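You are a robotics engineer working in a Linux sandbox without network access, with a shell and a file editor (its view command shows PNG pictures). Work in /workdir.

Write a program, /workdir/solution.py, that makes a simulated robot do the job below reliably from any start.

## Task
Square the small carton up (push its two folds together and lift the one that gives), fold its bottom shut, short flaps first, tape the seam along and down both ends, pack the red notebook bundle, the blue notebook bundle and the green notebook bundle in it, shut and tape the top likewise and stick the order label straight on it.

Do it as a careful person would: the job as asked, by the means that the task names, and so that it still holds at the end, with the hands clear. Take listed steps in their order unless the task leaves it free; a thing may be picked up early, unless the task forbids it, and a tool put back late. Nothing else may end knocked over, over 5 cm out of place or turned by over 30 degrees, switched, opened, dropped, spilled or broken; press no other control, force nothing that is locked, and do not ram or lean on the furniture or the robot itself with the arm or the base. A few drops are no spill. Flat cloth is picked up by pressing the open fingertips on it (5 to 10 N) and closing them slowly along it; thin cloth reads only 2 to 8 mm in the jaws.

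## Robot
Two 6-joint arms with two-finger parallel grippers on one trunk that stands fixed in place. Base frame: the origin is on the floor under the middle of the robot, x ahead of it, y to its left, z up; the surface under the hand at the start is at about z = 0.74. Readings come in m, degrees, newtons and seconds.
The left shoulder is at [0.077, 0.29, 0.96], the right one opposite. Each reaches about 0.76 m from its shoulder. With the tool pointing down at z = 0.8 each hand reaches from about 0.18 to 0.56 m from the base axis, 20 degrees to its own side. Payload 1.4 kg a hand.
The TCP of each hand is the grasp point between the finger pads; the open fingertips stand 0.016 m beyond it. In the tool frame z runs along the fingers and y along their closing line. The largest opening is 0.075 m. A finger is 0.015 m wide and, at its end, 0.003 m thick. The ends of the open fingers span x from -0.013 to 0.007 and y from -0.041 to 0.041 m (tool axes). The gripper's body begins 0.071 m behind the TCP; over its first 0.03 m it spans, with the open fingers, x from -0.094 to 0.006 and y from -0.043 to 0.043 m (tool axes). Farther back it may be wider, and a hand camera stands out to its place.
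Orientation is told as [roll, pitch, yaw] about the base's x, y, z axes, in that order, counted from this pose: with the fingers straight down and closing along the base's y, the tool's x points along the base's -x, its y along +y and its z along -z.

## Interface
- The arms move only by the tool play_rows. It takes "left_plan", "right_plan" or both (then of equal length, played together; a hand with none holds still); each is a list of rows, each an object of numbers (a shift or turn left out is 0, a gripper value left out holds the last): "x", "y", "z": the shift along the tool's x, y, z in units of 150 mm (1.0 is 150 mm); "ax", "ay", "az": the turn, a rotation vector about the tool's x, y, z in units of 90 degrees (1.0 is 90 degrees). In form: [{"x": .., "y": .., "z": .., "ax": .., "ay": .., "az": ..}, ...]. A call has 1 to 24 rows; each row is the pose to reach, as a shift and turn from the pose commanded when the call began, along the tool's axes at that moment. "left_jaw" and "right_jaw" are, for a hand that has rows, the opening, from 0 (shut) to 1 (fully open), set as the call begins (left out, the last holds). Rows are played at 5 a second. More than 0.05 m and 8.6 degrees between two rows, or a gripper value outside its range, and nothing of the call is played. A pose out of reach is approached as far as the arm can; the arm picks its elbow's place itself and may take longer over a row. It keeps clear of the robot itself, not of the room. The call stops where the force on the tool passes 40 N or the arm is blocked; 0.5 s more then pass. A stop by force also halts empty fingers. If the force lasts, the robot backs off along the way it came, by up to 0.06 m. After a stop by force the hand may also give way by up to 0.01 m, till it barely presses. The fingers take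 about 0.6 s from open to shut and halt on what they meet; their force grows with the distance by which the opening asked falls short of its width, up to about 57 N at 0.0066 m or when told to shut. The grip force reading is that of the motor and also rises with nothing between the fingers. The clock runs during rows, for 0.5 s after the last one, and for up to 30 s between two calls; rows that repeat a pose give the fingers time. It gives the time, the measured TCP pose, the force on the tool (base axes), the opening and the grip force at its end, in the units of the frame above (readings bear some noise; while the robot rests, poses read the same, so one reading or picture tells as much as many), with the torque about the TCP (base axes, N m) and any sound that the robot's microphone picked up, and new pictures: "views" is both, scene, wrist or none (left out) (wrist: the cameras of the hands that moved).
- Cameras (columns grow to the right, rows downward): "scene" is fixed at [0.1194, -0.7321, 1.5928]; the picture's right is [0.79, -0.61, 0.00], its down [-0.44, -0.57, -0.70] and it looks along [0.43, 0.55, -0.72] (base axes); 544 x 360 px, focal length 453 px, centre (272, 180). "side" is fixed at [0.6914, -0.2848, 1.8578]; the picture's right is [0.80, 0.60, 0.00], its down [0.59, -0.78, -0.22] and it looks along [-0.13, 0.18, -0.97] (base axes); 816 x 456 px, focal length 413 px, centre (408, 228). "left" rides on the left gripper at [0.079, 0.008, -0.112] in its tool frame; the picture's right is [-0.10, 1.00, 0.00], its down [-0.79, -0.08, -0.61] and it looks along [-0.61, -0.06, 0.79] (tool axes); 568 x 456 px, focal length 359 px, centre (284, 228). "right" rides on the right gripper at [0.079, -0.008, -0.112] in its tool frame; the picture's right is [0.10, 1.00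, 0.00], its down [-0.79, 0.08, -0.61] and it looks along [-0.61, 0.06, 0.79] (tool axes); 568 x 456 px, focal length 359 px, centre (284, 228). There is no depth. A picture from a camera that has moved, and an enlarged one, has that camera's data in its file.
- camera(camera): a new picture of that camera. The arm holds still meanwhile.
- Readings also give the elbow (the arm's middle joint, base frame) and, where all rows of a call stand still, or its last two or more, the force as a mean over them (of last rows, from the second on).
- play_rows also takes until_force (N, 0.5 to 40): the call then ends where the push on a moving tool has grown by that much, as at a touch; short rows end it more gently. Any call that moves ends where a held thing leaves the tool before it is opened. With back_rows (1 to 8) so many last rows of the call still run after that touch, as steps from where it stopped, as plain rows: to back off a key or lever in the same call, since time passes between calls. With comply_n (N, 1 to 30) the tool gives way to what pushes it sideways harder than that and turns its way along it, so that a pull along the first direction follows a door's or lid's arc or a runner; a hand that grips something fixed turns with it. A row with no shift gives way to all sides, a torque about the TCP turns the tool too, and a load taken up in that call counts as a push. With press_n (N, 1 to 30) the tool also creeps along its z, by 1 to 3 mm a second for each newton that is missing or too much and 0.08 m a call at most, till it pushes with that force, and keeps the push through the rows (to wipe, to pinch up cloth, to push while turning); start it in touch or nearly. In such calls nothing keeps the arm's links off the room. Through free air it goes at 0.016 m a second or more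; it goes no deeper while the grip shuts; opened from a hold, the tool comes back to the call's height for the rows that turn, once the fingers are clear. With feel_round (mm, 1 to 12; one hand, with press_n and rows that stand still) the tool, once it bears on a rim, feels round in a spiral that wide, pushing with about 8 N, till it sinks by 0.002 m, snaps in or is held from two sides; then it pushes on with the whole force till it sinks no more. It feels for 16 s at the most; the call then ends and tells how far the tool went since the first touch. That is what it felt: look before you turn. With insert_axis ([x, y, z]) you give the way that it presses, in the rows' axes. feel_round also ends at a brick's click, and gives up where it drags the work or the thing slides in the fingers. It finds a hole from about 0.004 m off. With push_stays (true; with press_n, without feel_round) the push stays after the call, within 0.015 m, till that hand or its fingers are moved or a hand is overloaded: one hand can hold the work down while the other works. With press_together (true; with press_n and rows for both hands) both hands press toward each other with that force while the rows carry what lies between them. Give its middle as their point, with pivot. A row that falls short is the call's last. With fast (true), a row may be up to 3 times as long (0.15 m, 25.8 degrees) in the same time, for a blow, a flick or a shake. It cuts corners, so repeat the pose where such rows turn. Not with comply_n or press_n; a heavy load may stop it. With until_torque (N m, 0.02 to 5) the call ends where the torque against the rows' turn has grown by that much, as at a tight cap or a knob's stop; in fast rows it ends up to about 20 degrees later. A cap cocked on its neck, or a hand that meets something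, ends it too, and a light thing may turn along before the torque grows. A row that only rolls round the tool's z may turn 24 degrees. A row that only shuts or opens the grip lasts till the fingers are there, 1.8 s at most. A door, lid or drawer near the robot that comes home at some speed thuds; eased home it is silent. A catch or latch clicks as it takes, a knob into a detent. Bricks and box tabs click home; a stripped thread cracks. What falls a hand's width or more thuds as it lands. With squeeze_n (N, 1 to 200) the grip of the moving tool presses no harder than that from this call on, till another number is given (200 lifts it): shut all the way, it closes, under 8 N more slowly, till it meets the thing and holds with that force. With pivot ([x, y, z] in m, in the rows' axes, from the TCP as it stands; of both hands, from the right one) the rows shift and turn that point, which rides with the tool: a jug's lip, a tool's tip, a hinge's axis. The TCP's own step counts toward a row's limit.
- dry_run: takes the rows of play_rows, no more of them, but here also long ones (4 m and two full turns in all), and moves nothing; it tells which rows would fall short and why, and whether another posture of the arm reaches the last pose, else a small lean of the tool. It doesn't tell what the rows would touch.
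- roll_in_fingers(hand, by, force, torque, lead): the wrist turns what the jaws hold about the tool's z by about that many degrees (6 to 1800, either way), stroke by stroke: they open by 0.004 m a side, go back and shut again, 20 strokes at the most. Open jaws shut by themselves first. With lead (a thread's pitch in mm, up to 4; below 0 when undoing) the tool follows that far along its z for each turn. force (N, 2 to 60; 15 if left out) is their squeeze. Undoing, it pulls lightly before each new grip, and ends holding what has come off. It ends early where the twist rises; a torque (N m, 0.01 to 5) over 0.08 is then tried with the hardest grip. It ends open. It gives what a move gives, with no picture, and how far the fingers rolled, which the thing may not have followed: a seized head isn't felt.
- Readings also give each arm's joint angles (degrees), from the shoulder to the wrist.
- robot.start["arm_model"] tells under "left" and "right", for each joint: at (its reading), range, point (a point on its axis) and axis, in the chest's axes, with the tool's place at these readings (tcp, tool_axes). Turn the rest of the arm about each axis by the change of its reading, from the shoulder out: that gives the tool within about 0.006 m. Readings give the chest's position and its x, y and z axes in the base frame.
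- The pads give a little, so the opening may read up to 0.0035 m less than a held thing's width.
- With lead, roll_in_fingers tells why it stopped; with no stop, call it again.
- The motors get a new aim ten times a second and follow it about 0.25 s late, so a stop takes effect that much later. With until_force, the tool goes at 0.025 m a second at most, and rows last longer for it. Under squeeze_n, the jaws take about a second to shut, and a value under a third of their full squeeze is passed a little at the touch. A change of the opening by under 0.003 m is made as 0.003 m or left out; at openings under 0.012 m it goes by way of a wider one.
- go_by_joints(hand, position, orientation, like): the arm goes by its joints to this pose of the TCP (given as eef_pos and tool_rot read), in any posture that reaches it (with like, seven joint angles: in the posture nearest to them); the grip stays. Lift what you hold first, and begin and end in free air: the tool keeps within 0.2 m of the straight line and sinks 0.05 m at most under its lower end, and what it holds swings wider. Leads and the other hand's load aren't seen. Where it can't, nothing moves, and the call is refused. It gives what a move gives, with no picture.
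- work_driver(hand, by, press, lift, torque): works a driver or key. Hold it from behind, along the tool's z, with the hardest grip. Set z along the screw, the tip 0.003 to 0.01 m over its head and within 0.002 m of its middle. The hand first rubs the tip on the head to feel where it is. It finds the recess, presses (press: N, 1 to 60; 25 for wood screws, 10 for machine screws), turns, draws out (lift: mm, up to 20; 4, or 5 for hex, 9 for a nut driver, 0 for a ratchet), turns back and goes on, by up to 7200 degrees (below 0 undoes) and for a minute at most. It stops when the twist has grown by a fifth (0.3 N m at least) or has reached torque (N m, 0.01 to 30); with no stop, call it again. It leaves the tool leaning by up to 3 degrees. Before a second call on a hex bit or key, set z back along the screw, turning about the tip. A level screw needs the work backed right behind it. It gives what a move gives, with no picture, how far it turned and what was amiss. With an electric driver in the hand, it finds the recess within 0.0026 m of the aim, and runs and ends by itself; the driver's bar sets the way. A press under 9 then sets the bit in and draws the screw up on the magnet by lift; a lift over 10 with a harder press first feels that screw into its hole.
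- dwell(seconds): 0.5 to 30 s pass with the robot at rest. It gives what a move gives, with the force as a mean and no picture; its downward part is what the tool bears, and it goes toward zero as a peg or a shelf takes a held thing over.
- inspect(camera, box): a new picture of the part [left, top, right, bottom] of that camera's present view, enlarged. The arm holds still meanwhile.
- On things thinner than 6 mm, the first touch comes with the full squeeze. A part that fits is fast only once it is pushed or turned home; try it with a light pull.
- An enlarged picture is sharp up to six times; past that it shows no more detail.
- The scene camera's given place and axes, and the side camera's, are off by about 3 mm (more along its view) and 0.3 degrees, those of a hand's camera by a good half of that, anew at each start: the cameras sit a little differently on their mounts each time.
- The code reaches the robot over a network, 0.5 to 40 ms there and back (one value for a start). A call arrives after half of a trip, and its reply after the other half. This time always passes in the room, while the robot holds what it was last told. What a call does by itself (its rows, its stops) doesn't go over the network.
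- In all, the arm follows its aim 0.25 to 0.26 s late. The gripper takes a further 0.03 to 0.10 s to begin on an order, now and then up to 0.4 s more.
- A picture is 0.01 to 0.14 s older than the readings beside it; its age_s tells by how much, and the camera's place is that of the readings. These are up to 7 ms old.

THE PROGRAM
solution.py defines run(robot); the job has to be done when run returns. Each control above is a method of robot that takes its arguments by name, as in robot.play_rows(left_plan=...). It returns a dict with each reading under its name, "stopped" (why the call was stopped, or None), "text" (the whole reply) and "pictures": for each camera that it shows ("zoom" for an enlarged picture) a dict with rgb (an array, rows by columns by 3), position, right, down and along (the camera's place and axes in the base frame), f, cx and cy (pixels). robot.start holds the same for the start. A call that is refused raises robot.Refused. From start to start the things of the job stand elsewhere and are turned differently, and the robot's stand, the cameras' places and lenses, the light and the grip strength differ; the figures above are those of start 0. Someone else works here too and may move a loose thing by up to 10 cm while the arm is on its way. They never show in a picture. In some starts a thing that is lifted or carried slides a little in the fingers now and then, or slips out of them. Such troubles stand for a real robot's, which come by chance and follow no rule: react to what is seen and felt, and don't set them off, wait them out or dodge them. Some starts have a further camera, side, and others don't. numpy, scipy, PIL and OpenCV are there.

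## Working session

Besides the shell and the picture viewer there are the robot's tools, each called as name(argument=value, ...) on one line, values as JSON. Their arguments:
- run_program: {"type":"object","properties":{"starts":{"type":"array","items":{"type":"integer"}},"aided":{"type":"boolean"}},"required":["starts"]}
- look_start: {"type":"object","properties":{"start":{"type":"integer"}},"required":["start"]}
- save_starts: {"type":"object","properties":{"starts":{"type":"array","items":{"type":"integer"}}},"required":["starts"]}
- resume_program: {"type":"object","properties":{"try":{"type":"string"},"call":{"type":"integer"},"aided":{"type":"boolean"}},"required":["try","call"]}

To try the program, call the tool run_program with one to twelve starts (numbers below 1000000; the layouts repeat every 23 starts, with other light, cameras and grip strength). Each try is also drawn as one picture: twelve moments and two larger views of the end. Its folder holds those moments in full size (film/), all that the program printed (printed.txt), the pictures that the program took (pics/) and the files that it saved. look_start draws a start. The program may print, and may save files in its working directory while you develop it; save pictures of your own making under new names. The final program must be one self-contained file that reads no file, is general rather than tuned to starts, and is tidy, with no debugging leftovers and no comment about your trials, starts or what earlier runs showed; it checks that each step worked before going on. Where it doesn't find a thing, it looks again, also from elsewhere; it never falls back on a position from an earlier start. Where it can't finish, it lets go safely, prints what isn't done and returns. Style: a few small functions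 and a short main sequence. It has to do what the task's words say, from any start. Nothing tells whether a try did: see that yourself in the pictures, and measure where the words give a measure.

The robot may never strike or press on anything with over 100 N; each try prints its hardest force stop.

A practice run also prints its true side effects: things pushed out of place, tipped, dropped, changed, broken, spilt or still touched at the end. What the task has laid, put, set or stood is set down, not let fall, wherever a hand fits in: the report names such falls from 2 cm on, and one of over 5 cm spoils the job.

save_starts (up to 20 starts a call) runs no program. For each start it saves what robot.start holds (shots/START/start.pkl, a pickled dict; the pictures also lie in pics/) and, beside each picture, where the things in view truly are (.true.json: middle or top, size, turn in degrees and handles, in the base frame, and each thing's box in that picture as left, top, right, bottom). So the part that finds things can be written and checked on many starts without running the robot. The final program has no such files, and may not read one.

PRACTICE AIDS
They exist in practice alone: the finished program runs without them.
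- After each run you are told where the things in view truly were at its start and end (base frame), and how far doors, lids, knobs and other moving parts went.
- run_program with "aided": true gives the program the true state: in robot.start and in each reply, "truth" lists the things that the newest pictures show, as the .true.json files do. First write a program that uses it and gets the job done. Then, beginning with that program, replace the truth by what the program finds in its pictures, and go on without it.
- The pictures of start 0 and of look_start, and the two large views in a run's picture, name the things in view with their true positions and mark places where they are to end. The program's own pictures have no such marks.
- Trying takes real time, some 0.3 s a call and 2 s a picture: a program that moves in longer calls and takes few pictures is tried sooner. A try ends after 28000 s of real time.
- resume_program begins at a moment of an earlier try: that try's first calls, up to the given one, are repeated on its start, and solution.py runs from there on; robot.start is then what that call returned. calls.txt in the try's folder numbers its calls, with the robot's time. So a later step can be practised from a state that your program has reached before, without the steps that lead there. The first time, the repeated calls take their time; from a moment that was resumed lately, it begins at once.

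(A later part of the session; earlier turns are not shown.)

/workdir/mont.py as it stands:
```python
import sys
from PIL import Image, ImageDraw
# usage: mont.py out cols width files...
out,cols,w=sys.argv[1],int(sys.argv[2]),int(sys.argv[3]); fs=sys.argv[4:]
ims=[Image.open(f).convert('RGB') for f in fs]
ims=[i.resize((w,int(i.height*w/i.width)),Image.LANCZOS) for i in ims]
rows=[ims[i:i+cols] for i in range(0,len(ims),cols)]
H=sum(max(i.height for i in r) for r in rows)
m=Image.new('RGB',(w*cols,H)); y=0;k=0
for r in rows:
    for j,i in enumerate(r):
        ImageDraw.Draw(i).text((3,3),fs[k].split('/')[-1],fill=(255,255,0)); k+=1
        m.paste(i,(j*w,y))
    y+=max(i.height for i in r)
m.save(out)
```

run_program(starts=[104,105,106,107,108,109,110,111], aided=true)

```text
start 104: the program ran to its end; ended at 696 s after 460 calls; force stops 0; side effects: none; picture: runs/075_start104/film.png
truly, at the start (base frame, m): notebook bundle middle [0.382, 0.005, 0.786], turned -102.0 degrees; small carton inside top [0.487, -0.179, 0.823], turned -89.0 degrees; notebook bundle middle [0.506, 0.082, 0.786], turned -162.0 degrees; notebook bundle middle [0.45, 0.294, 0.786], turned -147.0 degrees; order label middle [0.637, 0.086, 0.815], turned -83.0 degrees; small carton left bottom flap middle [0.443, -0.15, 0.748], turned to 0.0 degrees (shut 90.0, open 0.0); small carton front bottom flap middle [0.44, -0.18, 0.742], turned to 0.0 degrees (shut 90.0, open 0.0); small carton left wall middle [0.536, -0.148, 0.748], turned to 2.0 degrees (shut 90.0, open 0.0); small carton back bottom flap middle [0.442, -0.34, 0.751], turned to 0.0 degrees (shut 90.0, open 0.0); small carton back wall middle [0.539, -0.338, 0.751], turned to 178.0 degrees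 (shut 90.0, open 0.0); small carton left top flap middle [0.628, -0.147, 0.748], turned to 0.0 degrees (shut 90.0, open 0.0); small carton front top flap middle [0.633, -0.177, 0.742], turned to 0.0 degrees (shut 90.0, open 0.0); label feeder middle [0.662, 0.089, 0.777], turned -83.0 degrees
truly, at the end (base frame, m): small carton middle [0.453, -0.032, 0.797], turned -91.0 degrees; notebook bundle middle [0.369, -0.087, 0.794], turned -91.0 degrees; small carton inside top [0.371, -0.031, 0.748], turned -91.0 degrees; notebook bundle middle [0.372, -0.032, 0.79], turned -89.0 degrees; notebook bundle middle [0.369, 0.021, 0.794], turned -90.0 degrees; order label middle [0.637, 0.086, 0.815], turned -83.0 degrees; small carton left top flap middle [0.373, 0.078, 0.89], turned to 0.6 degrees (shut 90.0, open 0.0); small carton right top flap middle [0.369, -0.146, 0.89], turned to 0.0 degrees (shut 90.0, open 0.0); small carton back top flap middle [0.29, -0.036, 0.894], turned to 0.4 degrees (shut 90.0, open 0.0); small carton front top flap middle [0.452, -0.032, 0.894], turned to 1.2 degrees (shut 90.0, open 0.0); small carton left wall middle [0.373, 0.078, 0.797], turned to 87.6 degrees (shut 90.0, open 0.0); small carton right wall middle [0.369, -0.146, 0.797], turned to 87.6 degrees (shut 90.0, open 0.0); small carton back wall middle [0.289, -0.036, 0.797], turned to 92.4 degrees (shut 90.0, open 0.0); small carton left bottom flap middle [0.374, 0.037, 0.746], turned to 89.8 degrees (shut 90.0, open 0.0); small carton right bottom flap middle [0.368, -0.105, 0.746], turned to 89.8 degrees (shut 90.0, open 0.0); small carton back bottom flap middle [0.33, -0.036, 0.742], turned to 90.1 degrees (shut 90.0, open 0.0)
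truly, parts that move: small carton left bottom flap turns from 90 (shut) to 0 (open) degrees: 0 at the start, -0.2 to 113.9 on the way, 89.8 at the end; small carton front bottom flap turns from 90 (shut) to 0 (open) degrees: 0 at the start, 0 to 90.3 on the way, 90.1 at the end; small carton left wall turns from 90 (shut) to 0 (open) degrees: 2 at the start, 2 to 135 on the way, 87.6 at the end; small carton back bottom flap turns from 90 (shut) to 0 (open) degrees: 0 at the start, 0 to 90.3 on the way, 90.1 at the end; small carton back wall turns from 90 (shut) to 0 (open) degrees: 178 at the start, 45 to 178 on the way, 92.4 at the end; small carton left top flap turns from 90 (shut) to 0 (open) degrees: 0 at the start, 0 to 1.3 on the way, 0.6 at the end; small carton front top flap turns from 90 (shut) to 0 (open) degrees: 0 at the start, -1 to 2.2 on the way, 1.2 at the end; small carton back top flap turns from 90 (shut) to 0 (open) degrees: 0 at the start, -3.8 to 2.7 on the way, 0.4 at the end
FAILED Failed('the carton does not stand as it should') ['steps', 'pack_bundles', 'expect_carton'] 957

start 105: the program ran to its end; ended at 695 s after 454 calls; force stops 0; side effects: none; picture: runs/075_start105/film.png
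truly, at the start (base frame, m): notebook bundle middle [0.404, -0.04, 0.786], turned 101.0 degrees; small carton inside top [0.517, -0.233, 0.823], turned -118.0 degrees; notebook bundle middle [0.381, 0.168, 0.786], turned 29.0 degrees; notebook bundle middle [0.56, 0.165, 0.786], turned 116.0 degrees; order label middle [0.586, -0.006, 0.815], turned -63.0 degrees; small carton front bottom flap middle [0.476, -0.211, 0.742], turned to 0.0 degrees (shut 90.0, open 0.0); small carton left bottom flap middle [0.493, -0.186, 0.748], turned to 0.0 degrees (shut 90.0, open 0.0); small carton back bottom flap middle [0.401, -0.352, 0.751], turned to 0.0 degrees (shut 90.0, open 0.0); small carton right bottom flap middle [0.39, -0.381, 0.745], turned to -0.0 degrees (shut 90.0, open 0.0); small carton left wall middle [0.575, -0.229, 0.748], turned to 2.0 degrees (shut 90.0, open 0.0); small carton back wall middle [0.486, -0.397, 0.751], turned to 178.0 degrees (shut 90.0, open 0.0); small carton right wall middle [0.472, -0.424, 0.745], turned to 2.0 degrees (shut 90.0, open 0.0); label feeder middle [0.61, 0.005, 0.777], turned -63.0 degrees
truly, at the end (base frame, m): small carton middle [0.456, -0.029, 0.797], turned -91.0 degrees; notebook bundle middle [0.369, -0.082, 0.793], turned 88.0 degrees; notebook bundle middle [0.373, -0.026, 0.79], turned 92.0 degrees; notebook bundle middle [0.372, 0.026, 0.794], turned 89.0 degrees; order label middle [0.586, -0.006, 0.815], turned -63.0 degrees; small carton left top flap middle [0.376, 0.081, 0.89], turned to -0.4 degrees (shut 90.0, open 0.0); small carton right top flap middle [0.372, -0.142, 0.89], turned to 0.6 degrees (shut 90.0, open 0.0); small carton back top flap middle [0.292, -0.033, 0.894], turned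 to 0.3 degrees (shut 90.0, open 0.0); small carton front top flap middle [0.455, -0.029, 0.894], turned to 1.2 degrees (shut 90.0, open 0.0); small carton left wall middle [0.376, 0.081, 0.797], turned to 87.7 degrees (shut 90.0, open 0.0); small carton right wall middle [0.372, -0.143, 0.797], turned to 87.7 degrees (shut 90.0, open 0.0); small carton back wall middle [0.292, -0.033, 0.797], turned to 92.3 degrees (shut 90.0, open 0.0); small carton left bottom flap middle [0.377, 0.04, 0.746], turned to 89.8 degrees (shut 90.0, open 0.0); small carton right bottom flap middle [0.371, -0.102, 0.746], turned to 89.8 degrees (shut 90.0, open 0.0); small carton back bottom flap middle [0.333, -0.033, 0.742], turned to 90.1 degrees (shut 90.0, open 0.0); small carton front bottom flap middle [0.415, -0.028, 0.742], turned to 90.1 degrees (shut 90.0, open 0.0)
truly, parts that move: small carton front bottom flap turns from 90 (shut) to 0 (open) degrees: 0 at the start, 0 to 90.3 on the way, 90.1 at the end; small carton left bottom flap turns from 90 (shut) to 0 (open) degrees: 0 at the start, 0 to 115.8 on the way, 89.8 at the end; small carton back bottom flap turns from 90 (shut) to 0 (open) degrees: 0 at the start, 0 to 90.3 on the way, 90.1 at the end; small carton right bottom flap turns from 90 (shut) to 0 (open) degrees: -0 at the start, -0 to 115.4 on the way, 89.8 at the end; small carton left wall turns from 90 (shut) to 0 (open) degrees: 2 at the start, 2 to 135 on the way, 87.7 at the end; small carton back wall turns from 90 (shut) to 0 (open) degrees: 178 at the start, 45 to 178 on the way, 92.3 at the end; small carton right wall turns from 90 (shut) to 0 (open) degrees: 2 at the start, 2 to 135 on the way, 87.7 at the end; small carton back top flap turns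 from 90 (shut) to 0 (open) degrees: 0 at the start, -4.2 to 3.5 on the way, 0.3 at the end
FAILED Failed('the carton does not stand as it should') ['steps', 'pack_bundles', 'expect_carton'] 957

start 106: the program ran to its end; ended at 561 s after 349 calls; force stops 1, the hardest at 40 N; side effects: none; picture: runs/075_start106/film.png
truly, at the start (base frame, m): small carton middle [0.506, -0.133, 0.742], turned -69.0 degrees; notebook bundle middle [0.481, 0.057, 0.786], turned -80.0 degrees; small carton inside top [0.46, -0.15, 0.823], turned -69.0 degrees; notebook bundle middle [0.51, 0.154, 0.786], turned -96.0 degrees; notebook bundle middle [0.504, 0.302, 0.786], turned 67.0 degrees; order label middle [0.777, 0.134, 0.815], turned -112.0 degrees; small carton left bottom flap middle [0.409, -0.137, 0.748], turned to 0.0 degrees (shut 90.0, open 0.0); small carton front bottom flap middle [0.416, -0.167, 0.742], turned to 0.0 degrees (shut 90.0, open 0.0); small carton left wall middle [0.495, -0.104, 0.748], turned to 2.0 degrees (shut 90.0, open 0.0); small carton back bottom flap middle [0.473, -0.316, 0.751], turned to 0.0 degrees (shut 90.0, open 0.0); small carton left top flap middle [0.582, -0.072, 0.748], turned to 0.0 degrees (shut 90.0, open 0.0); small carton front top flap middle [0.596, -0.098, 0.742], turned to 0.0 degrees (shut 90.0, open 0.0); small carton back wall middle [0.563, -0.282, 0.751], turned to 178.0 degrees (shut 90.0, open 0.0)
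truly, at the end (base frame, m): small carton middle [0.566, -0.166, 0.797], turned -91.0 degrees; notebook bundle middle [0.433, 0.23, 0.786], turned -90.0 degrees; small carton inside top [0.484, -0.165, 0.748], turned -91.0 degrees; notebook bundle middle [0.51, 0.154, 0.786], turned -96.0 degrees; notebook bundle middle [0.504, 0.302, 0.786], turned 67.0 degrees; order label middle [0.777, 0.134, 0.815], turned -112.0 degrees; small carton back top flap middle [0.401, -0.169, 0.894], turned to -0.8 degrees (shut 90.0, open 0.0); small carton left top flap middle [0.486, -0.056, 0.89], turned to 0.0 degrees (shut 90.0, open 0.0); small carton right top flap middle [0.482, -0.28, 0.89], turned to 0.0 degrees (shut 90.0, open 0.0); small carton left wall middle [0.486, -0.056, 0.797], turned to 87.6 degrees (shut 90.0, open 0.0); small carton back wall middle [0.402, -0.169, 0.797], turned to 92.4 degrees (shut 90.0, open 0.0); small carton front top flap middle [0.565, -0.166, 0.894], turned to 1.2 degrees (shut 90.0, open 0.0); small carton right wall middle [0.481, -0.28, 0.797], turned to 87.6 degrees (shut 90.0, open 0.0); small carton left bottom flap middle [0.487, -0.097, 0.746], turned to 89.9 degrees (shut 90.0, open 0.0); small carton right bottom flap middle [0.481, -0.239, 0.746], turned to 89.9 degrees (shut 90.0, open 0.0); small carton back bottom flap middle [0.443, -0.17, 0.742], turned to 90.2 degrees (shut 90.0, open 0.0)
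truly, parts that move: small carton left bottom flap turns from 90 (shut) to 0 (open) degrees: 0 at the start, 0 to 112.7 on the way, 89.9 at the end; small carton front bottom flap turns from 90 (shut) to 0 (open) degrees: 0 at the start, 0 to 90.3 on the way, 90.2 at the end; small carton left wall turns from 90 (shut) to 0 (open) degrees: 2 at the start, 2 to 135 on the way, 87.6 at the end; small carton back bottom flap turns from 90 (shut) to 0 (open) degrees: 0 at the start, 0 to 90.3 on the way, 90.2 at the end; small carton left top flap turns from 90 (shut) to 0 (open) degrees: 0 at the start, 0 to 0 on the way, 0 at the end; small carton front top flap turns from 90 (shut) to 0 (open) degrees: 0 at the start, -2.4 to 1.6 on the way, 1.2 at the end; small carton back wall turns from 90 (shut) to 0 (open) degrees: 178 at the start, 45 to 178 on the way, 92.4 at the end; small carton back top flap turns from 90 (shut) to 0 (open) degrees: 0 at the start, -5.2 to 4.2 on the way, -0.8 at the end
FAILED Failed('the carton does not stand as it should') ['steps', 'stand_upright', 'tip_over', 'expect_carton'] 957

start 107: the program ran to its end; ended at 853 s after 544 calls; force stops 0; side effects: none; picture: runs/075_start107/film.png
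truly, at the start (base frame, m): small carton middle [0.435, -0.195, 0.742], turned -90.0 degrees; notebook bundle middle [0.399, -0.031, 0.786], turned 77.0 degrees; small carton inside top [0.385, -0.195, 0.823], turned -90.0 degrees; notebook bundle middle [0.405, 0.082, 0.786], turned -90.0 degrees; notebook bundle middle [0.377, 0.184, 0.786], turned 104.0 degrees; order label middle [0.59, 0.05, 0.815], turned -90.0 degrees; small carton left bottom flap middle [0.343, -0.165, 0.748], turned to 0.0 degrees (shut 90.0, open 0.0); small carton front bottom flap middle [0.339, -0.195, 0.742], turned to 0.0 degrees (shut 90.0, open 0.0); small carton left wall middle [0.435, -0.165, 0.748], turned to 2.0 degrees (shut 90.0, open 0.0); small carton back bottom flap middle [0.339, -0.355, 0.751], turned to 0.0 degrees (shut 90.0, open 0.0); small carton left top flap middle [0.527, -0.165, 0.748], turned to 0.0 degrees (shut 90.0, open 0.0); small carton front top flap middle [0.531, -0.195, 0.742], turned to 0.0 degrees (shut 90.0, open 0.0); small carton back wall middle [0.435, -0.355, 0.751], turned to 178.0 degrees (shut 90.0, open 0.0); label feeder middle [0.616, 0.05, 0.777], turned -90.0 degrees
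truly, at the end (base frame, m): small carton middle [0.458, -0.027, 0.797], turned -91.0 degrees; notebook bundle middle [0.374, -0.083, 0.793], turned 89.0 degrees; notebook bundle middle [0.37, -0.03, 0.79], turned -89.0 degrees; notebook bundle middle [0.381, 0.022, 0.793], turned 89.0 degrees; order label middle [0.59, 0.05, 0.815], turned -90.0 degrees; small carton left top flap middle [0.377, 0.082, 0.89], turned to 0.7 degrees (shut 90.0, open 0.0); small carton right top flap middle [0.375, -0.142, 0.89], turned to -1.2 degrees (shut 90.0, open 0.0); small carton back top flap middle [0.295, -0.032, 0.894], turned to 1.2 degrees (shut 90.0, open 0.0); small carton front top flap middle [0.457, -0.027, 0.894], turned to 1.2 degrees (shut 90.0, open 0.0); small carton left wall middle [0.377, 0.082, 0.797], turned to 87.7 degrees (shut 90.0, open 0.0); small carton right wall middle [0.375, -0.142, 0.797], turned to 87.7 degrees (shut 90.0, open 0.0); small carton back wall middle [0.294, -0.032, 0.797], turned to 92.3 degrees (shut 90.0, open 0.0); small carton left bottom flap middle [0.378, 0.041, 0.745], turned to 89.8 degrees (shut 90.0, open 0.0); small carton right bottom flap middle [0.374, -0.101, 0.745], turned to 89.8 degrees (shut 90.0, open 0.0); small carton back bottom flap middle [0.335, -0.033, 0.742], turned to 90.1 degrees (shut 90.0, open 0.0); small carton front bottom flap middle [0.417, -0.027, 0.742], turned to 90.1 degrees (shut 90.0, open 0.0)
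truly, parts that move: small carton left bottom flap turns from 90 (shut) to 0 (open) degrees: 0 at the start, 0 to 114.9 on the way, 89.8 at the end; small carton front bottom flap turns from 90 (shut) to 0 (open) degrees: 0 at the start, 0 to 90.3 on the way, 90.1 at the end; small carton left wall turns from 90 (shut) to 0 (open) degrees: 2 at the start, 2 to 135 on the way, 87.7 at the end; small carton back bottom flap turns from 90 (shut) to 0 (open) degrees: 0 at the start, 0 to 90.3 on the way, 90.1 at the end; small carton left top flap turns from 90 (shut) to 0 (open) degrees: 0 at the start, 0 to 2.1 on the way, 0.7 at the end; small carton front top flap turns from 90 (shut) to 0 (open) degrees: 0 at the start, 0 to 4 on the way, 1.2 at the end; small carton back wall turns from 90 (shut) to 0 (open) degrees: 178 at the start, 45 to 178 on the way, 92.3 at the end; small carton back top flap turns from 90 (shut) to 0 (open) degrees: 0 at the start, -6.1 to 2.4 on the way, 1.2 at the end
FAILED Failed('the carton does not stand as it should') ['steps', 'pack_bundles', 'expect_carton'] 957

start 108: the program ran to its end; ended at 678 s after 446 calls; force stops 0; side effects: none; picture: runs/075_start108/film.png
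truly, at the start (base frame, m): small carton middle [0.5, -0.195, 0.742], turned -122.0 degrees; notebook bundle middle [0.428, 0.045, 0.786], turned -137.0 degrees; small carton inside top [0.458, -0.169, 0.823], turned -122.0 degrees; notebook bundle middle [0.328, 0.266, 0.786], turned 31.0 degrees; notebook bundle middle [0.54, 0.195, 0.786], turned -73.0 degrees; order label middle [0.587, 0.069, 0.815], turned -84.0 degrees; small carton back bottom flap middle [0.334, -0.28, 0.751], turned to 0.0 degrees (shut 90.0, open 0.0); small carton front bottom flap middle [0.419, -0.144, 0.742], turned to 0.0 degrees (shut 90.0, open 0.0); small carton left bottom flap middle [0.438, -0.121, 0.748], turned to 0.0 degrees (shut 90.0, open 0.0); small carton right bottom flap middle [0.321, -0.307, 0.745], turned to -0.0 degrees (shut 90.0, open 0.0); small carton back wall middle [0.416, -0.331, 0.751], turned to 178.0 degrees (shut 90.0, open 0.0); small carton left wall middle [0.516, -0.17, 0.748], turned to 2.0 degrees (shut 90.0, open 0.0); small carton right wall middle [0.4, -0.356, 0.745], turned to 2.0 degrees (shut 90.0, open 0.0); small carton back top flap middle [0.497, -0.382, 0.751], turned to 0.0 degrees (shut 90.0, open 0.0); label feeder middle [0.613, 0.072, 0.777], turned -84.0 degrees; small carton left top flap middle [0.595, -0.219, 0.748], turned to 0.0 degrees (shut 90.0, open 0.0)
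truly, at the end (base frame, m): small carton middle [0.457, -0.025, 0.797], turned -91.0 degrees; notebook bundle middle [0.374, -0.079, 0.794], turned -90.0 degrees; small carton inside top [0.375, -0.023, 0.748], turned -91.0 degrees; notebook bundle middle [0.375, -0.024, 0.79], turned 90.0 degrees; notebook bundle middle [0.374, 0.031, 0.794], turned -90.0 degrees; order label middle [0.587, 0.069, 0.815], turned -84.0 degrees; small carton left top flap middle [0.377, 0.085, 0.89], turned to -0.1 degrees (shut 90.0, open 0.0); small carton right top flap middle [0.374, -0.138, 0.89], turned to 1.4 degrees (shut 90.0, open 0.0); small carton back top flap middle [0.294, -0.029, 0.894], turned to 0.6 degrees (shut 90.0, open 0.0); small carton front top flap middle [0.456, -0.025, 0.894], turned to 1.1 degrees (shut 90.0, open 0.0); small carton left wall middle [0.377, 0.085, 0.797], turned to 87.6 degrees (shut 90.0, open 0.0); small carton right wall middle [0.374, -0.139, 0.797], turned to 87.6 degrees (shut 90.0, open 0.0); small carton back wall middle [0.294, -0.029, 0.797], turned to 92.4 degrees (shut 90.0, open 0.0); small carton left bottom flap middle [0.378, 0.044, 0.746], turned to 89.8 degrees (shut 90.0, open 0.0); small carton right bottom flap middle [0.373, -0.098, 0.746], turned to 89.8 degrees (shut 90.0, open 0.0); small carton back bottom flap middle [0.334, -0.029, 0.742], turned to 90.1 degrees (shut 90.0, open 0.0)
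truly, parts that move: small carton back bottom flap turns from 90 (shut) to 0 (open) degrees: 0 at the start, -1.7 to 90.3 on the way, 90.1 at the end; small carton front bottom flap turns from 90 (shut) to 0 (open) degrees: 0 at the start, 0 to 90.3 on the way, 90.1 at the end; small carton left bottom flap turns from 90 (shut) to 0 (open) degrees: 0 at the start, 0 to 114.5 on the way, 89.8 at the end; small carton right bottom flap turns from 90 (shut) to 0 (open) degrees: -0 at the start, -0 to 115.3 on the way, 89.8 at the end; small carton back wall turns from 90 (shut) to 0 (open) degrees: 178 at the start, 45 to 178 on the way, 92.4 at the end; small carton left wall turns from 90 (shut) to 0 (open) degrees: 2 at the start, 2 to 135 on the way, 87.6 at the end; small carton right wall turns from 90 (shut) to 0 (open) degrees: 2 at the start, 2 to 135 on the way, 87.6 at the end; small carton back top flap turns from 90 (shut) to 0 (open) degrees: 0 at the start, -4.3 to 2.7 on the way, 0.6 at the end
FAILED Failed('the carton does not stand as it should') ['steps', 'pack_bundles', 'expect_carton'] 957

start 109: the program ran to its end; ended at 704 s after 462 calls; force stops 0; side effects: none; picture: runs/075_start109/film.png
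truly, at the start (base frame, m): small carton middle [0.524, -0.185, 0.742], turned -90.0 degrees; notebook bundle middle [0.514, -0.004, 0.786], turned 71.0 degrees; small carton inside top [0.475, -0.185, 0.823], turned -90.0 degrees; notebook bundle middle [0.384, 0.102, 0.786], turned -72.0 degrees; notebook bundle middle [0.603, 0.188, 0.786], turned -73.0 degrees; order label middle [0.666, 0.021, 0.815], turned -73.0 degrees; small carton left bottom flap middle [0.432, -0.154, 0.748], turned to 0.0 degrees (shut 90.0, open 0.0); small carton front bottom flap middle [0.428, -0.185, 0.742], turned to 0.0 degrees (shut 90.0, open 0.0); small carton left wall middle [0.524, -0.155, 0.748], turned to 2.0 degrees (shut 90.0, open 0.0); small carton back bottom flap middle [0.428, -0.344, 0.751], turned to 0.0 degrees (shut 90.0, open 0.0); small carton right bottom flap middle [0.431, -0.375, 0.745], turned to -0.0 degrees (shut 90.0, open 0.0); small carton back wall middle [0.524, -0.345, 0.751], turned to 178.0 degrees (shut 90.0, open 0.0); small carton left top flap middle [0.617, -0.155, 0.748], turned to 0.0 degrees (shut 90.0, open 0.0); small carton front top flap middle [0.62, -0.185, 0.742], turned to 0.0 degrees (shut 90.0, open 0.0); small carton right wall middle [0.524, -0.375, 0.745], turned to 2.0 degrees (shut 90.0, open 0.0); small carton back top flap middle [0.62, -0.345, 0.751], turned to 0.0 degrees (shut 90.0, open 0.0)
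truly, at the end (base frame, m): small carton middle [0.464, -0.038, 0.797], turned -92.0 degrees; notebook bundle middle [0.379, -0.093, 0.794], turned 88.0 degrees; notebook bundle middle [0.375, -0.034, 0.79], turned -87.0 degrees; notebook bundle middle [0.37, 0.022, 0.794], turned -89.0 degrees; order label middle [0.666, 0.021, 0.815], turned -73.0 degrees; small carton left top flap middle [0.386, 0.074, 0.89], turned to 0.3 degrees (shut 90.0, open 0.0); small carton right top flap middle [0.378, -0.151, 0.89], turned to -1.4 degrees (shut 90.0, open 0.0); small carton back top flap middle [0.3, -0.038, 0.894], turned to 0.0 degrees (shut 90.0, open 0.0); small carton front top flap middle [0.463, -0.038, 0.894], turned to 1.0 degrees (shut 90.0, open 0.0); small carton left wall middle [0.386, 0.074, 0.797], turned to 87.6 degrees (shut 90.0, open 0.0); small carton right wall middle [0.377, -0.15, 0.797], turned to 87.6 degrees (shut 90.0, open 0.0); small carton back wall middle [0.3, -0.038, 0.797], turned to 92.4 degrees (shut 90.0, open 0.0); small carton left bottom flap middle [0.386, 0.033, 0.746], turned to 89.8 degrees (shut 90.0, open 0.0); small carton right bottom flap middle [0.378, -0.109, 0.746], turned to 89.8 degrees (shut 90.0, open 0.0); small carton back bottom flap middle [0.341, -0.039, 0.742], turned to 90.1 degrees (shut 90.0, open 0.0); small carton front bottom flap middle [0.423, -0.036, 0.742], turned to 90.1 degrees (shut 90.0, open 0.0)
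truly, parts that move: small carton left bottom flap turns from 90 (shut) to 0 (open) degrees: 0 at the start, 0 to 114.5 on the way, 89.8 at the end; small carton front bottom flap turns from 90 (shut) to 0 (open) degrees: 0 at the start, 0 to 90.3 on the way, 90.1 at the end; small carton left wall turns from 90 (shut) to 0 (open) degrees: 2 at the start, 2 to 135 on the way, 87.6 at the end; small carton back bottom flap turns from 90 (shut) to 0 (open) degrees: 0 at the start, 0 to 90.3 on the way, 90.1 at the end; small carton right bottom flap turns from 90 (shut) to 0 (open) degrees: -0 at the start, -0 to 115.9 on the way, 89.8 at the end; small carton back wall turns from 90 (shut) to 0 (open) degrees: 178 at the start, 45 to 178 on the way, 92.4 at the end; small carton left top flap turns from 90 (shut) to 0 (open) degrees: 0 at the start, 0 to 1.8 on the way, 0.3 at the end; small carton front top flap turns from 90 (shut) to 0 (open) degrees: 0 at the start, -1.6 to 4.5 on the way, 1 at the end
FAILED Failed('the carton does not stand as it should') ['steps', 'pack_bundles', 'expect_carton'] 957

start 110: the program ran to its end; ended at 696 s after 461 calls; force stops 0; side effects: none; picture: runs/075_start110/film.png
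truly, at the start (base frame, m): small carton middle [0.37, -0.079, 0.742], turned -97.0 degrees; notebook bundle middle [0.525, 0.337, 0.786], turned -83.0 degrees; small carton inside top [0.32, -0.073, 0.823], turned -97.0 degrees; notebook bundle middle [0.405, 0.162, 0.786], turned -46.0 degrees; notebook bundle middle [0.361, 0.327, 0.786], turned -76.0 degrees; order label middle [0.625, 0.206, 0.815], turned -98.0 degrees; small carton left bottom flap middle [0.281, -0.038, 0.748], turned to 0.0 degrees (shut 90.0, open 0.0); small carton front bottom flap middle [0.274, -0.068, 0.742], turned to 0.0 degrees (shut 90.0, open 0.0); small carton left wall middle [0.373, -0.049, 0.748], turned to 2.0 degrees (shut 90.0, open 0.0); small carton left top flap middle [0.465, -0.06, 0.748], turned to 0.0 degrees (shut 90.0, open 0.0); small carton back bottom flap middle [0.255, -0.227, 0.751], turned to 0.0 degrees (shut 90.0, open 0.0); small carton front top flap middle [0.465, -0.09, 0.742], turned to 0.0 degrees (shut 90.0, open 0.0); small carton back wall middle [0.351, -0.238, 0.751], turned to 178.0 degrees (shut 90.0, open 0.0); small carton back top flap middle [0.447, -0.249, 0.751], turned to 0.0 degrees (shut 90.0, open 0.0); label feeder middle [0.65, 0.202, 0.777], turned -98.0 degrees
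truly, at the end (base frame, m): small carton middle [0.456, -0.027, 0.797], turned -92.0 degrees; notebook bundle middle [0.376, -0.083, 0.794], turned -91.0 degrees; small carton inside top [0.374, -0.024, 0.748], turned -92.0 degrees; notebook bundle middle [0.372, -0.025, 0.79], turned -90.0 degrees; notebook bundle middle [0.372, 0.028, 0.794], turned -93.0 degrees; order label middle [0.625, 0.206, 0.815], turned -98.0 degrees; small carton left top flap middle [0.378, 0.084, 0.89], turned to 1.0 degrees (shut 90.0, open 0.0); small carton right top flap middle [0.37, -0.139, 0.89], turned to 0.6 degrees (shut 90.0, open 0.0); small carton back top flap middle [0.292, -0.028, 0.894], turned to 0.1 degrees (shut 90.0, open 0.0); small carton front top flap middle [0.455, -0.027, 0.894], turned to 1.1 degrees (shut 90.0, open 0.0); small carton left wall middle [0.378, 0.084, 0.797], turned to 87.7 degrees (shut 90.0, open 0.0); small carton right wall middle [0.37, -0.139, 0.797], turned to 87.7 degrees (shut 90.0, open 0.0); small carton back wall middle [0.292, -0.028, 0.797], turned to 92.3 degrees (shut 90.0, open 0.0); small carton left bottom flap middle [0.378, 0.044, 0.746], turned to 89.8 degrees (shut 90.0, open 0.0); small carton right bottom flap middle [0.37, -0.099, 0.746], turned to 89.8 degrees (shut 90.0, open 0.0); small carton back bottom flap middle [0.333, -0.029, 0.742], turned to 90.1 degrees (shut 90.0, open 0.0)
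truly, parts that move: small carton left bottom flap turns from 90 (shut) to 0 (open) degrees: 0 at the start, 0 to 114.5 on the way, 89.8 at the end; small carton front bottom flap turns from 90 (shut) to 0 (open) degrees: 0 at the start, 0 to 90.3 on the way, 90.1 at the end; small carton left wall turns from 90 (shut) to 0 (open) degrees: 2 at the start, 2 to 135 on the way, 87.7 at the end; small carton left top flap turns from 90 (shut) to 0 (open) degrees: 0 at the start, -0.9 to 2.2 on the way, 1 at the end; small carton back bottom flap turns from 90 (shut) to 0 (open) degrees: 0 at the start, 0 to 90.3 on the way, 90.1 at the end; small carton front top flap turns from 90 (shut) to 0 (open) degrees: 0 at the start, -0.6 to 2.4 on the way, 1.1 at the end; small carton back wall turns from 90 (shut) to 0 (open) degrees: 178 at the start, 45 to 178 on the way, 92.3 at the end; small carton back top flap turns from 90 (shut) to 0 (open) degrees: 0 at the start, -5.5 to 3.4 on the way, 0.1 at the end
FAILED Failed('the carton does not stand as it should') ['steps', 'pack_bundles', 'expect_carton'] 957

start 111: the program ran to its end; ended at 638 s after 362 calls; force stops 0; side effects: none; picture: runs/075_start111/film.png
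truly, at the start (base frame, m): small carton middle [0.502, -0.051, 0.742], turned -90.0 degrees; notebook bundle middle [0.347, 0.089, 0.786], turned -71.0 degrees; small carton inside top [0.452, -0.051, 0.823], turned -90.0 degrees; notebook bundle middle [0.343, 0.173, 0.786], turned -87.0 degrees; notebook bundle middle [0.404, 0.319, 0.786], turned -28.0 degrees; order label middle [0.575, 0.16, 0.815], turned -84.0 degrees; small carton left bottom flap middle [0.409, -0.021, 0.748], turned to 0.0 degrees (shut 90.0, open 0.0); small carton front bottom flap middle [0.406, -0.051, 0.742], turned to 0.0 degrees (shut 90.0, open 0.0); small carton back bottom flap middle [0.407, -0.211, 0.751], turned to 0.0 degrees (shut 90.0, open 0.0); small carton left wall middle [0.502, -0.021, 0.748], turned to 2.0 degrees (shut 90.0, open 0.0); small carton back wall middle [0.503, -0.211, 0.751], turned to 178.0 degrees (shut 90.0, open 0.0); label feeder middle [0.601, 0.163, 0.777], turned -84.0 degrees; small carton left top flap middle [0.594, -0.02, 0.748], turned to 0.0 degrees (shut 90.0, open 0.0); small carton front top flap middle [0.598, -0.05, 0.742], turned to 0.0 degrees (shut 90.0, open 0.0); small carton back top flap middle [0.599, -0.21, 0.751], turned to 0.0 degrees (shut 90.0, open 0.0)
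truly, at the end (base frame, m): small carton middle [0.4, -0.19, 0.876], turned -93.0 degrees; notebook bundle middle [0.523, 0.34, 0.786], turned -175.0 degrees; small carton inside top [0.481, -0.194, 0.926], turned -93.0 degrees; notebook bundle middle [0.343, 0.173, 0.786], turned -87.0 degrees; notebook bundle middle [0.404, 0.319, 0.786], turned -28.0 degrees; order label middle [0.575, 0.16, 0.815], turned -84.0 degrees; small carton right bottom flap middle [0.479, -0.268, 0.928], turned to 89.9 degrees (shut 90.0, open 0.0); small carton front bottom flap middle [0.44, -0.192, 0.932], turned to 90.2 degrees (shut 90.0, open 0.0); small carton left bottom flap middle [0.483, -0.126, 0.928], turned to 89.9 degrees (shut 90.0, open 0.0); small carton right wall middle [0.476, -0.309, 0.876], turned to 87.6 degrees (shut 90.0, open 0.0); small carton left wall middle [0.487, -0.085, 0.876], turned to 87.6 degrees (shut 90.0, open 0.0); small carton back bottom flap middle [0.522, -0.202, 0.932], turned to 90.2 degrees (shut 90.0, open 0.0); small carton right top flap middle [0.476, -0.309, 0.784], turned to 0.1 degrees (shut 90.0, open 0.0); small carton front top flap middle [0.401, -0.19, 0.78], turned to 1.2 degrees (shut 90.0, open 0.0); small carton left top flap middle [0.487, -0.085, 0.784], turned to 0.0 degrees (shut 90.0, open 0.0); small carton back wall middle [0.563, -0.204, 0.876], turned to 92.4 degrees (shut 90.0, open 0.0)
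truly, parts that move: small carton left bottom flap turns from 90 (shut) to 0 (open) degrees: 0 at the start, 0 to 114.1 on the way, 89.9 at the end; small carton front bottom flap turns from 90 (shut) to 0 (open) degrees: 0 at the start, 0 to 90.3 on the way, 90.2 at the end; small carton back bottom flap turns from 90 (shut) to 0 (open) degrees: 0 at the start, 0 to 90.3 on the way, 90.2 at the end; small carton left wall turns from 90 (shut) to 0 (open) degrees: 2 at the start, 2 to 135 on the way, 87.6 at the end; small carton back wall turns from 90 (shut) to 0 (open) degrees: 178 at the start, 45 to 178 on the way, 92.4 at the end; small carton left top flap turns from 90 (shut) to 0 (open) degrees: 0 at the start, 0 to 0 on the way, 0 at the end; small carton front top flap turns from 90 (shut) to 0 (open) degrees: 0 at the start, 0 to 2.3 on the way, 1.2 at the end; small carton back top flap turns from 90 (shut) to 0 (open) degrees: 0 at the start, -5.6 to 2.1 on the way, -0.9 at the end
FAILED Failed('the tape does not hold') ['steps', 'tape_bottom', 'tape'] 1375
```

```bash
cd /workdir; for s in 104 105 106 107 108 109 110 111; do echo "## $s $(grep fit_carton runs/075_start$s/log.txt | awk '{printf "%s ",substr($NF,2)}')"; grep -E '^tape|NOTE|slipped' runs/075_start$s/log.txt | sed -E 's/(rip,? ?)+//g; s/ kbf.*//' | cut -c1-130; done
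```

```text
## 104 .96 .88 .57 .86 .92 .93 .95 .92 .95 .96 .88 .86 .78 .82 .65 .61 
  NOTE 275 left hand out of reach, approached as far as the arm can row 1 (row 1: the arm can't take that pose from this posture; 
  NOTE 433 heard snap
tape [0.282 0.293 0.261 0.298 0.326 0.176] snap
## 105 .96 .90 .57 .89 .92 .92 .96 .93 .95 .95 .88 .89 .82 .87 .65 .63 
  NOTE 440 heard snap
tape [0.387 0.385 0.364 0.349 0.389 0.382] 
## 106 .94 .83 .53 .82 .89 .91 .94 .90 .94 .96 .87 .78 .72 .75 .69 
  NOTE 170 stopped in row 3 (right hand) the force on the tool passed its limit at 40 N (the readings are from after the stop); th
  NOTE 282 left hand out of reach, approached as far as the arm can row 1 (row 1: the arm can't take that pose from this posture; 
  NOTE 436 heard snap
tape [0.263 0.292 0.279 0.254 0.264 0.279] 
## 107 .96 .88 .52 .88 .91 .93 .95 .91 .94 .95 .94 .94 .94 .95 .87 .85 .76 .82 .64 .57 
  NOTE 421 the left forearm leant on something, up to 5 N 
  NOTE 427 right hand out of reach, approached as far as the arm can row 12 (row 12: the arm would meet the other arm; short by 0.
  NOTE 432 heard snap
  NOTE 454 left hand out of reach, approached as far as the arm can row 7 (row 7: joint 4 at its end (1 is at the shoulder); short
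tape [0.343 0.326 0.296 0.296 0.299 0.073] snap
  NOTE 568 the left forearm leant on something, up to 5 N 
  NOTE 569 the left forearm leant on something, up to 4 N 
  NOTE 575 heard snap
tape [0.322 0.355 0.334 0.286 0.321 0.28 ] 
  NOTE 811 stopped in row 5 (left hand) the held thing left the tool; the commanded pose is now the measured one
slipped
## 108 .96 .90 .60 .86 .93 .95 .97 .93 .95 .96 .88 .89 .81 .86 .70 .63 
  NOTE 121 right hand out of reach, approached as far as the arm can row 8 (row 8: the arm would meet the robot's body; short by 0
  NOTE 122 right hand out of reach, approached as far as the arm can row 1 (row 1: the arm would meet the robot's body; short by 0
  NOTE 257 left hand out of reach, approached as far as the arm can row 1 (row 1: the arm can't take that pose from this posture; 
  NOTE 416 heard snap
tape [0.329 0.31  0.302 0.324 0.407 0.212] snap
## 109 .95 .85 .70 .87 .93 .94 .96 .92 .96 .95 .87 .94 .86 .92 .73 .77 
  NOTE 436 heard snap
tape [0.289 0.314 0.317 0.324 0.313 0.351] 
## 110 .97 .90 .70 .92 .94 .96 .96 .93 .96 .95 .87 .93 .84 .95 .67 .64 
  NOTE 439 right hand out of reach, approached as far as the arm can row 8 (row 8: the arm would meet the other arm; short by 0.00
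  NOTE 444 heard snap
tape [0.203 0.184 0.197 0.252 0.372 0.212] snap
## 111 .96 .90 .63 .87 .92 .94 .96 .93 .96 .96 .94 .94 .95 
  NOTE 408 heard snap, 
  NOTE 418 heard snap
tape [ 0.372  0.331  0.34  -0.008  0.272  0.21 ] snap
  NOTE 561 heard snap
  NOTE 565 heard snap
  NOTE 579 heard snap
tape [ 0.357  0.37   0.385 -0.002  0.196  0.385] snap
```

```bash
cd /workdir && cat dev/reb.py; ls runs/075_start104/pics | tail -8; python3 mont.py /tmp/m.png 4 400 $(ls runs/075_start104/pics/*.png | sort -V | tail -4) $(ls runs/075_start106/pics/*.png | sort -V | tail -4) $(ls runs/075_start111/pics/*.png | sort -V | tail -4)
```

```text
"""rebuilds views from a run's pictures"""
import sys; sys.path.insert(0,'/workdir/dev')
from lib import *
def pic(f):
    p=json.load(open(f[:-4]+'.json')); p['rgb']=np.array(Image.open(f).convert('RGB')); return p
def rebuild(d):
    st=dict(start(2)); st['pictures']={f.split('_')[-1][:-4]:pic(f) for f in glob.glob(d+'/pics/000_*.png')}
    job=Job(Still(st)); out=[]
    mounts={h:Pose(np.array([.079,.008*SIDE[h],-.112]),np.eye(3)) for h in SIDE}
    s2=start(2)
    for h in SIDE: p=s2['pictures'][h]; mounts[h]=job.hands[h].reading.inverse()@Pose(np.array(p['position']),axes(p['along'],p['right']))
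    for f in sorted(glob.glob(d+'/pics/*.png')):
        k,name=f.split('/')[-1][:-4].split('_')
        if k=='000': continue
        p=pic(f)
        if name=='zoom': name=min(job.eyes.fixed,key=lambda c:norm(np.subtract(job.eyes.fixed[c]['position'],p['position'])))
        if name in SIDE:
            arm=job.hands[name]; arm.reading=Pose(np.array(p['position']),axes(p['along'],p['right']))@mounts[name].inverse(); arm.q=arm.posture(arm.reading@Pose(FINGERTIP)).round(1); arm.q=arm.q+arm.flex(arm.q,ZERO); arm.width=0
        v=job.eyes.view(name,p); v.rgb=p['rgb']; out.append(v)
    return job,out
504_left.json
504_left.png
506_right.json
506_right.png
507_zoom.json
507_zoom.png
508_zoom.json
508_zoom.png
```

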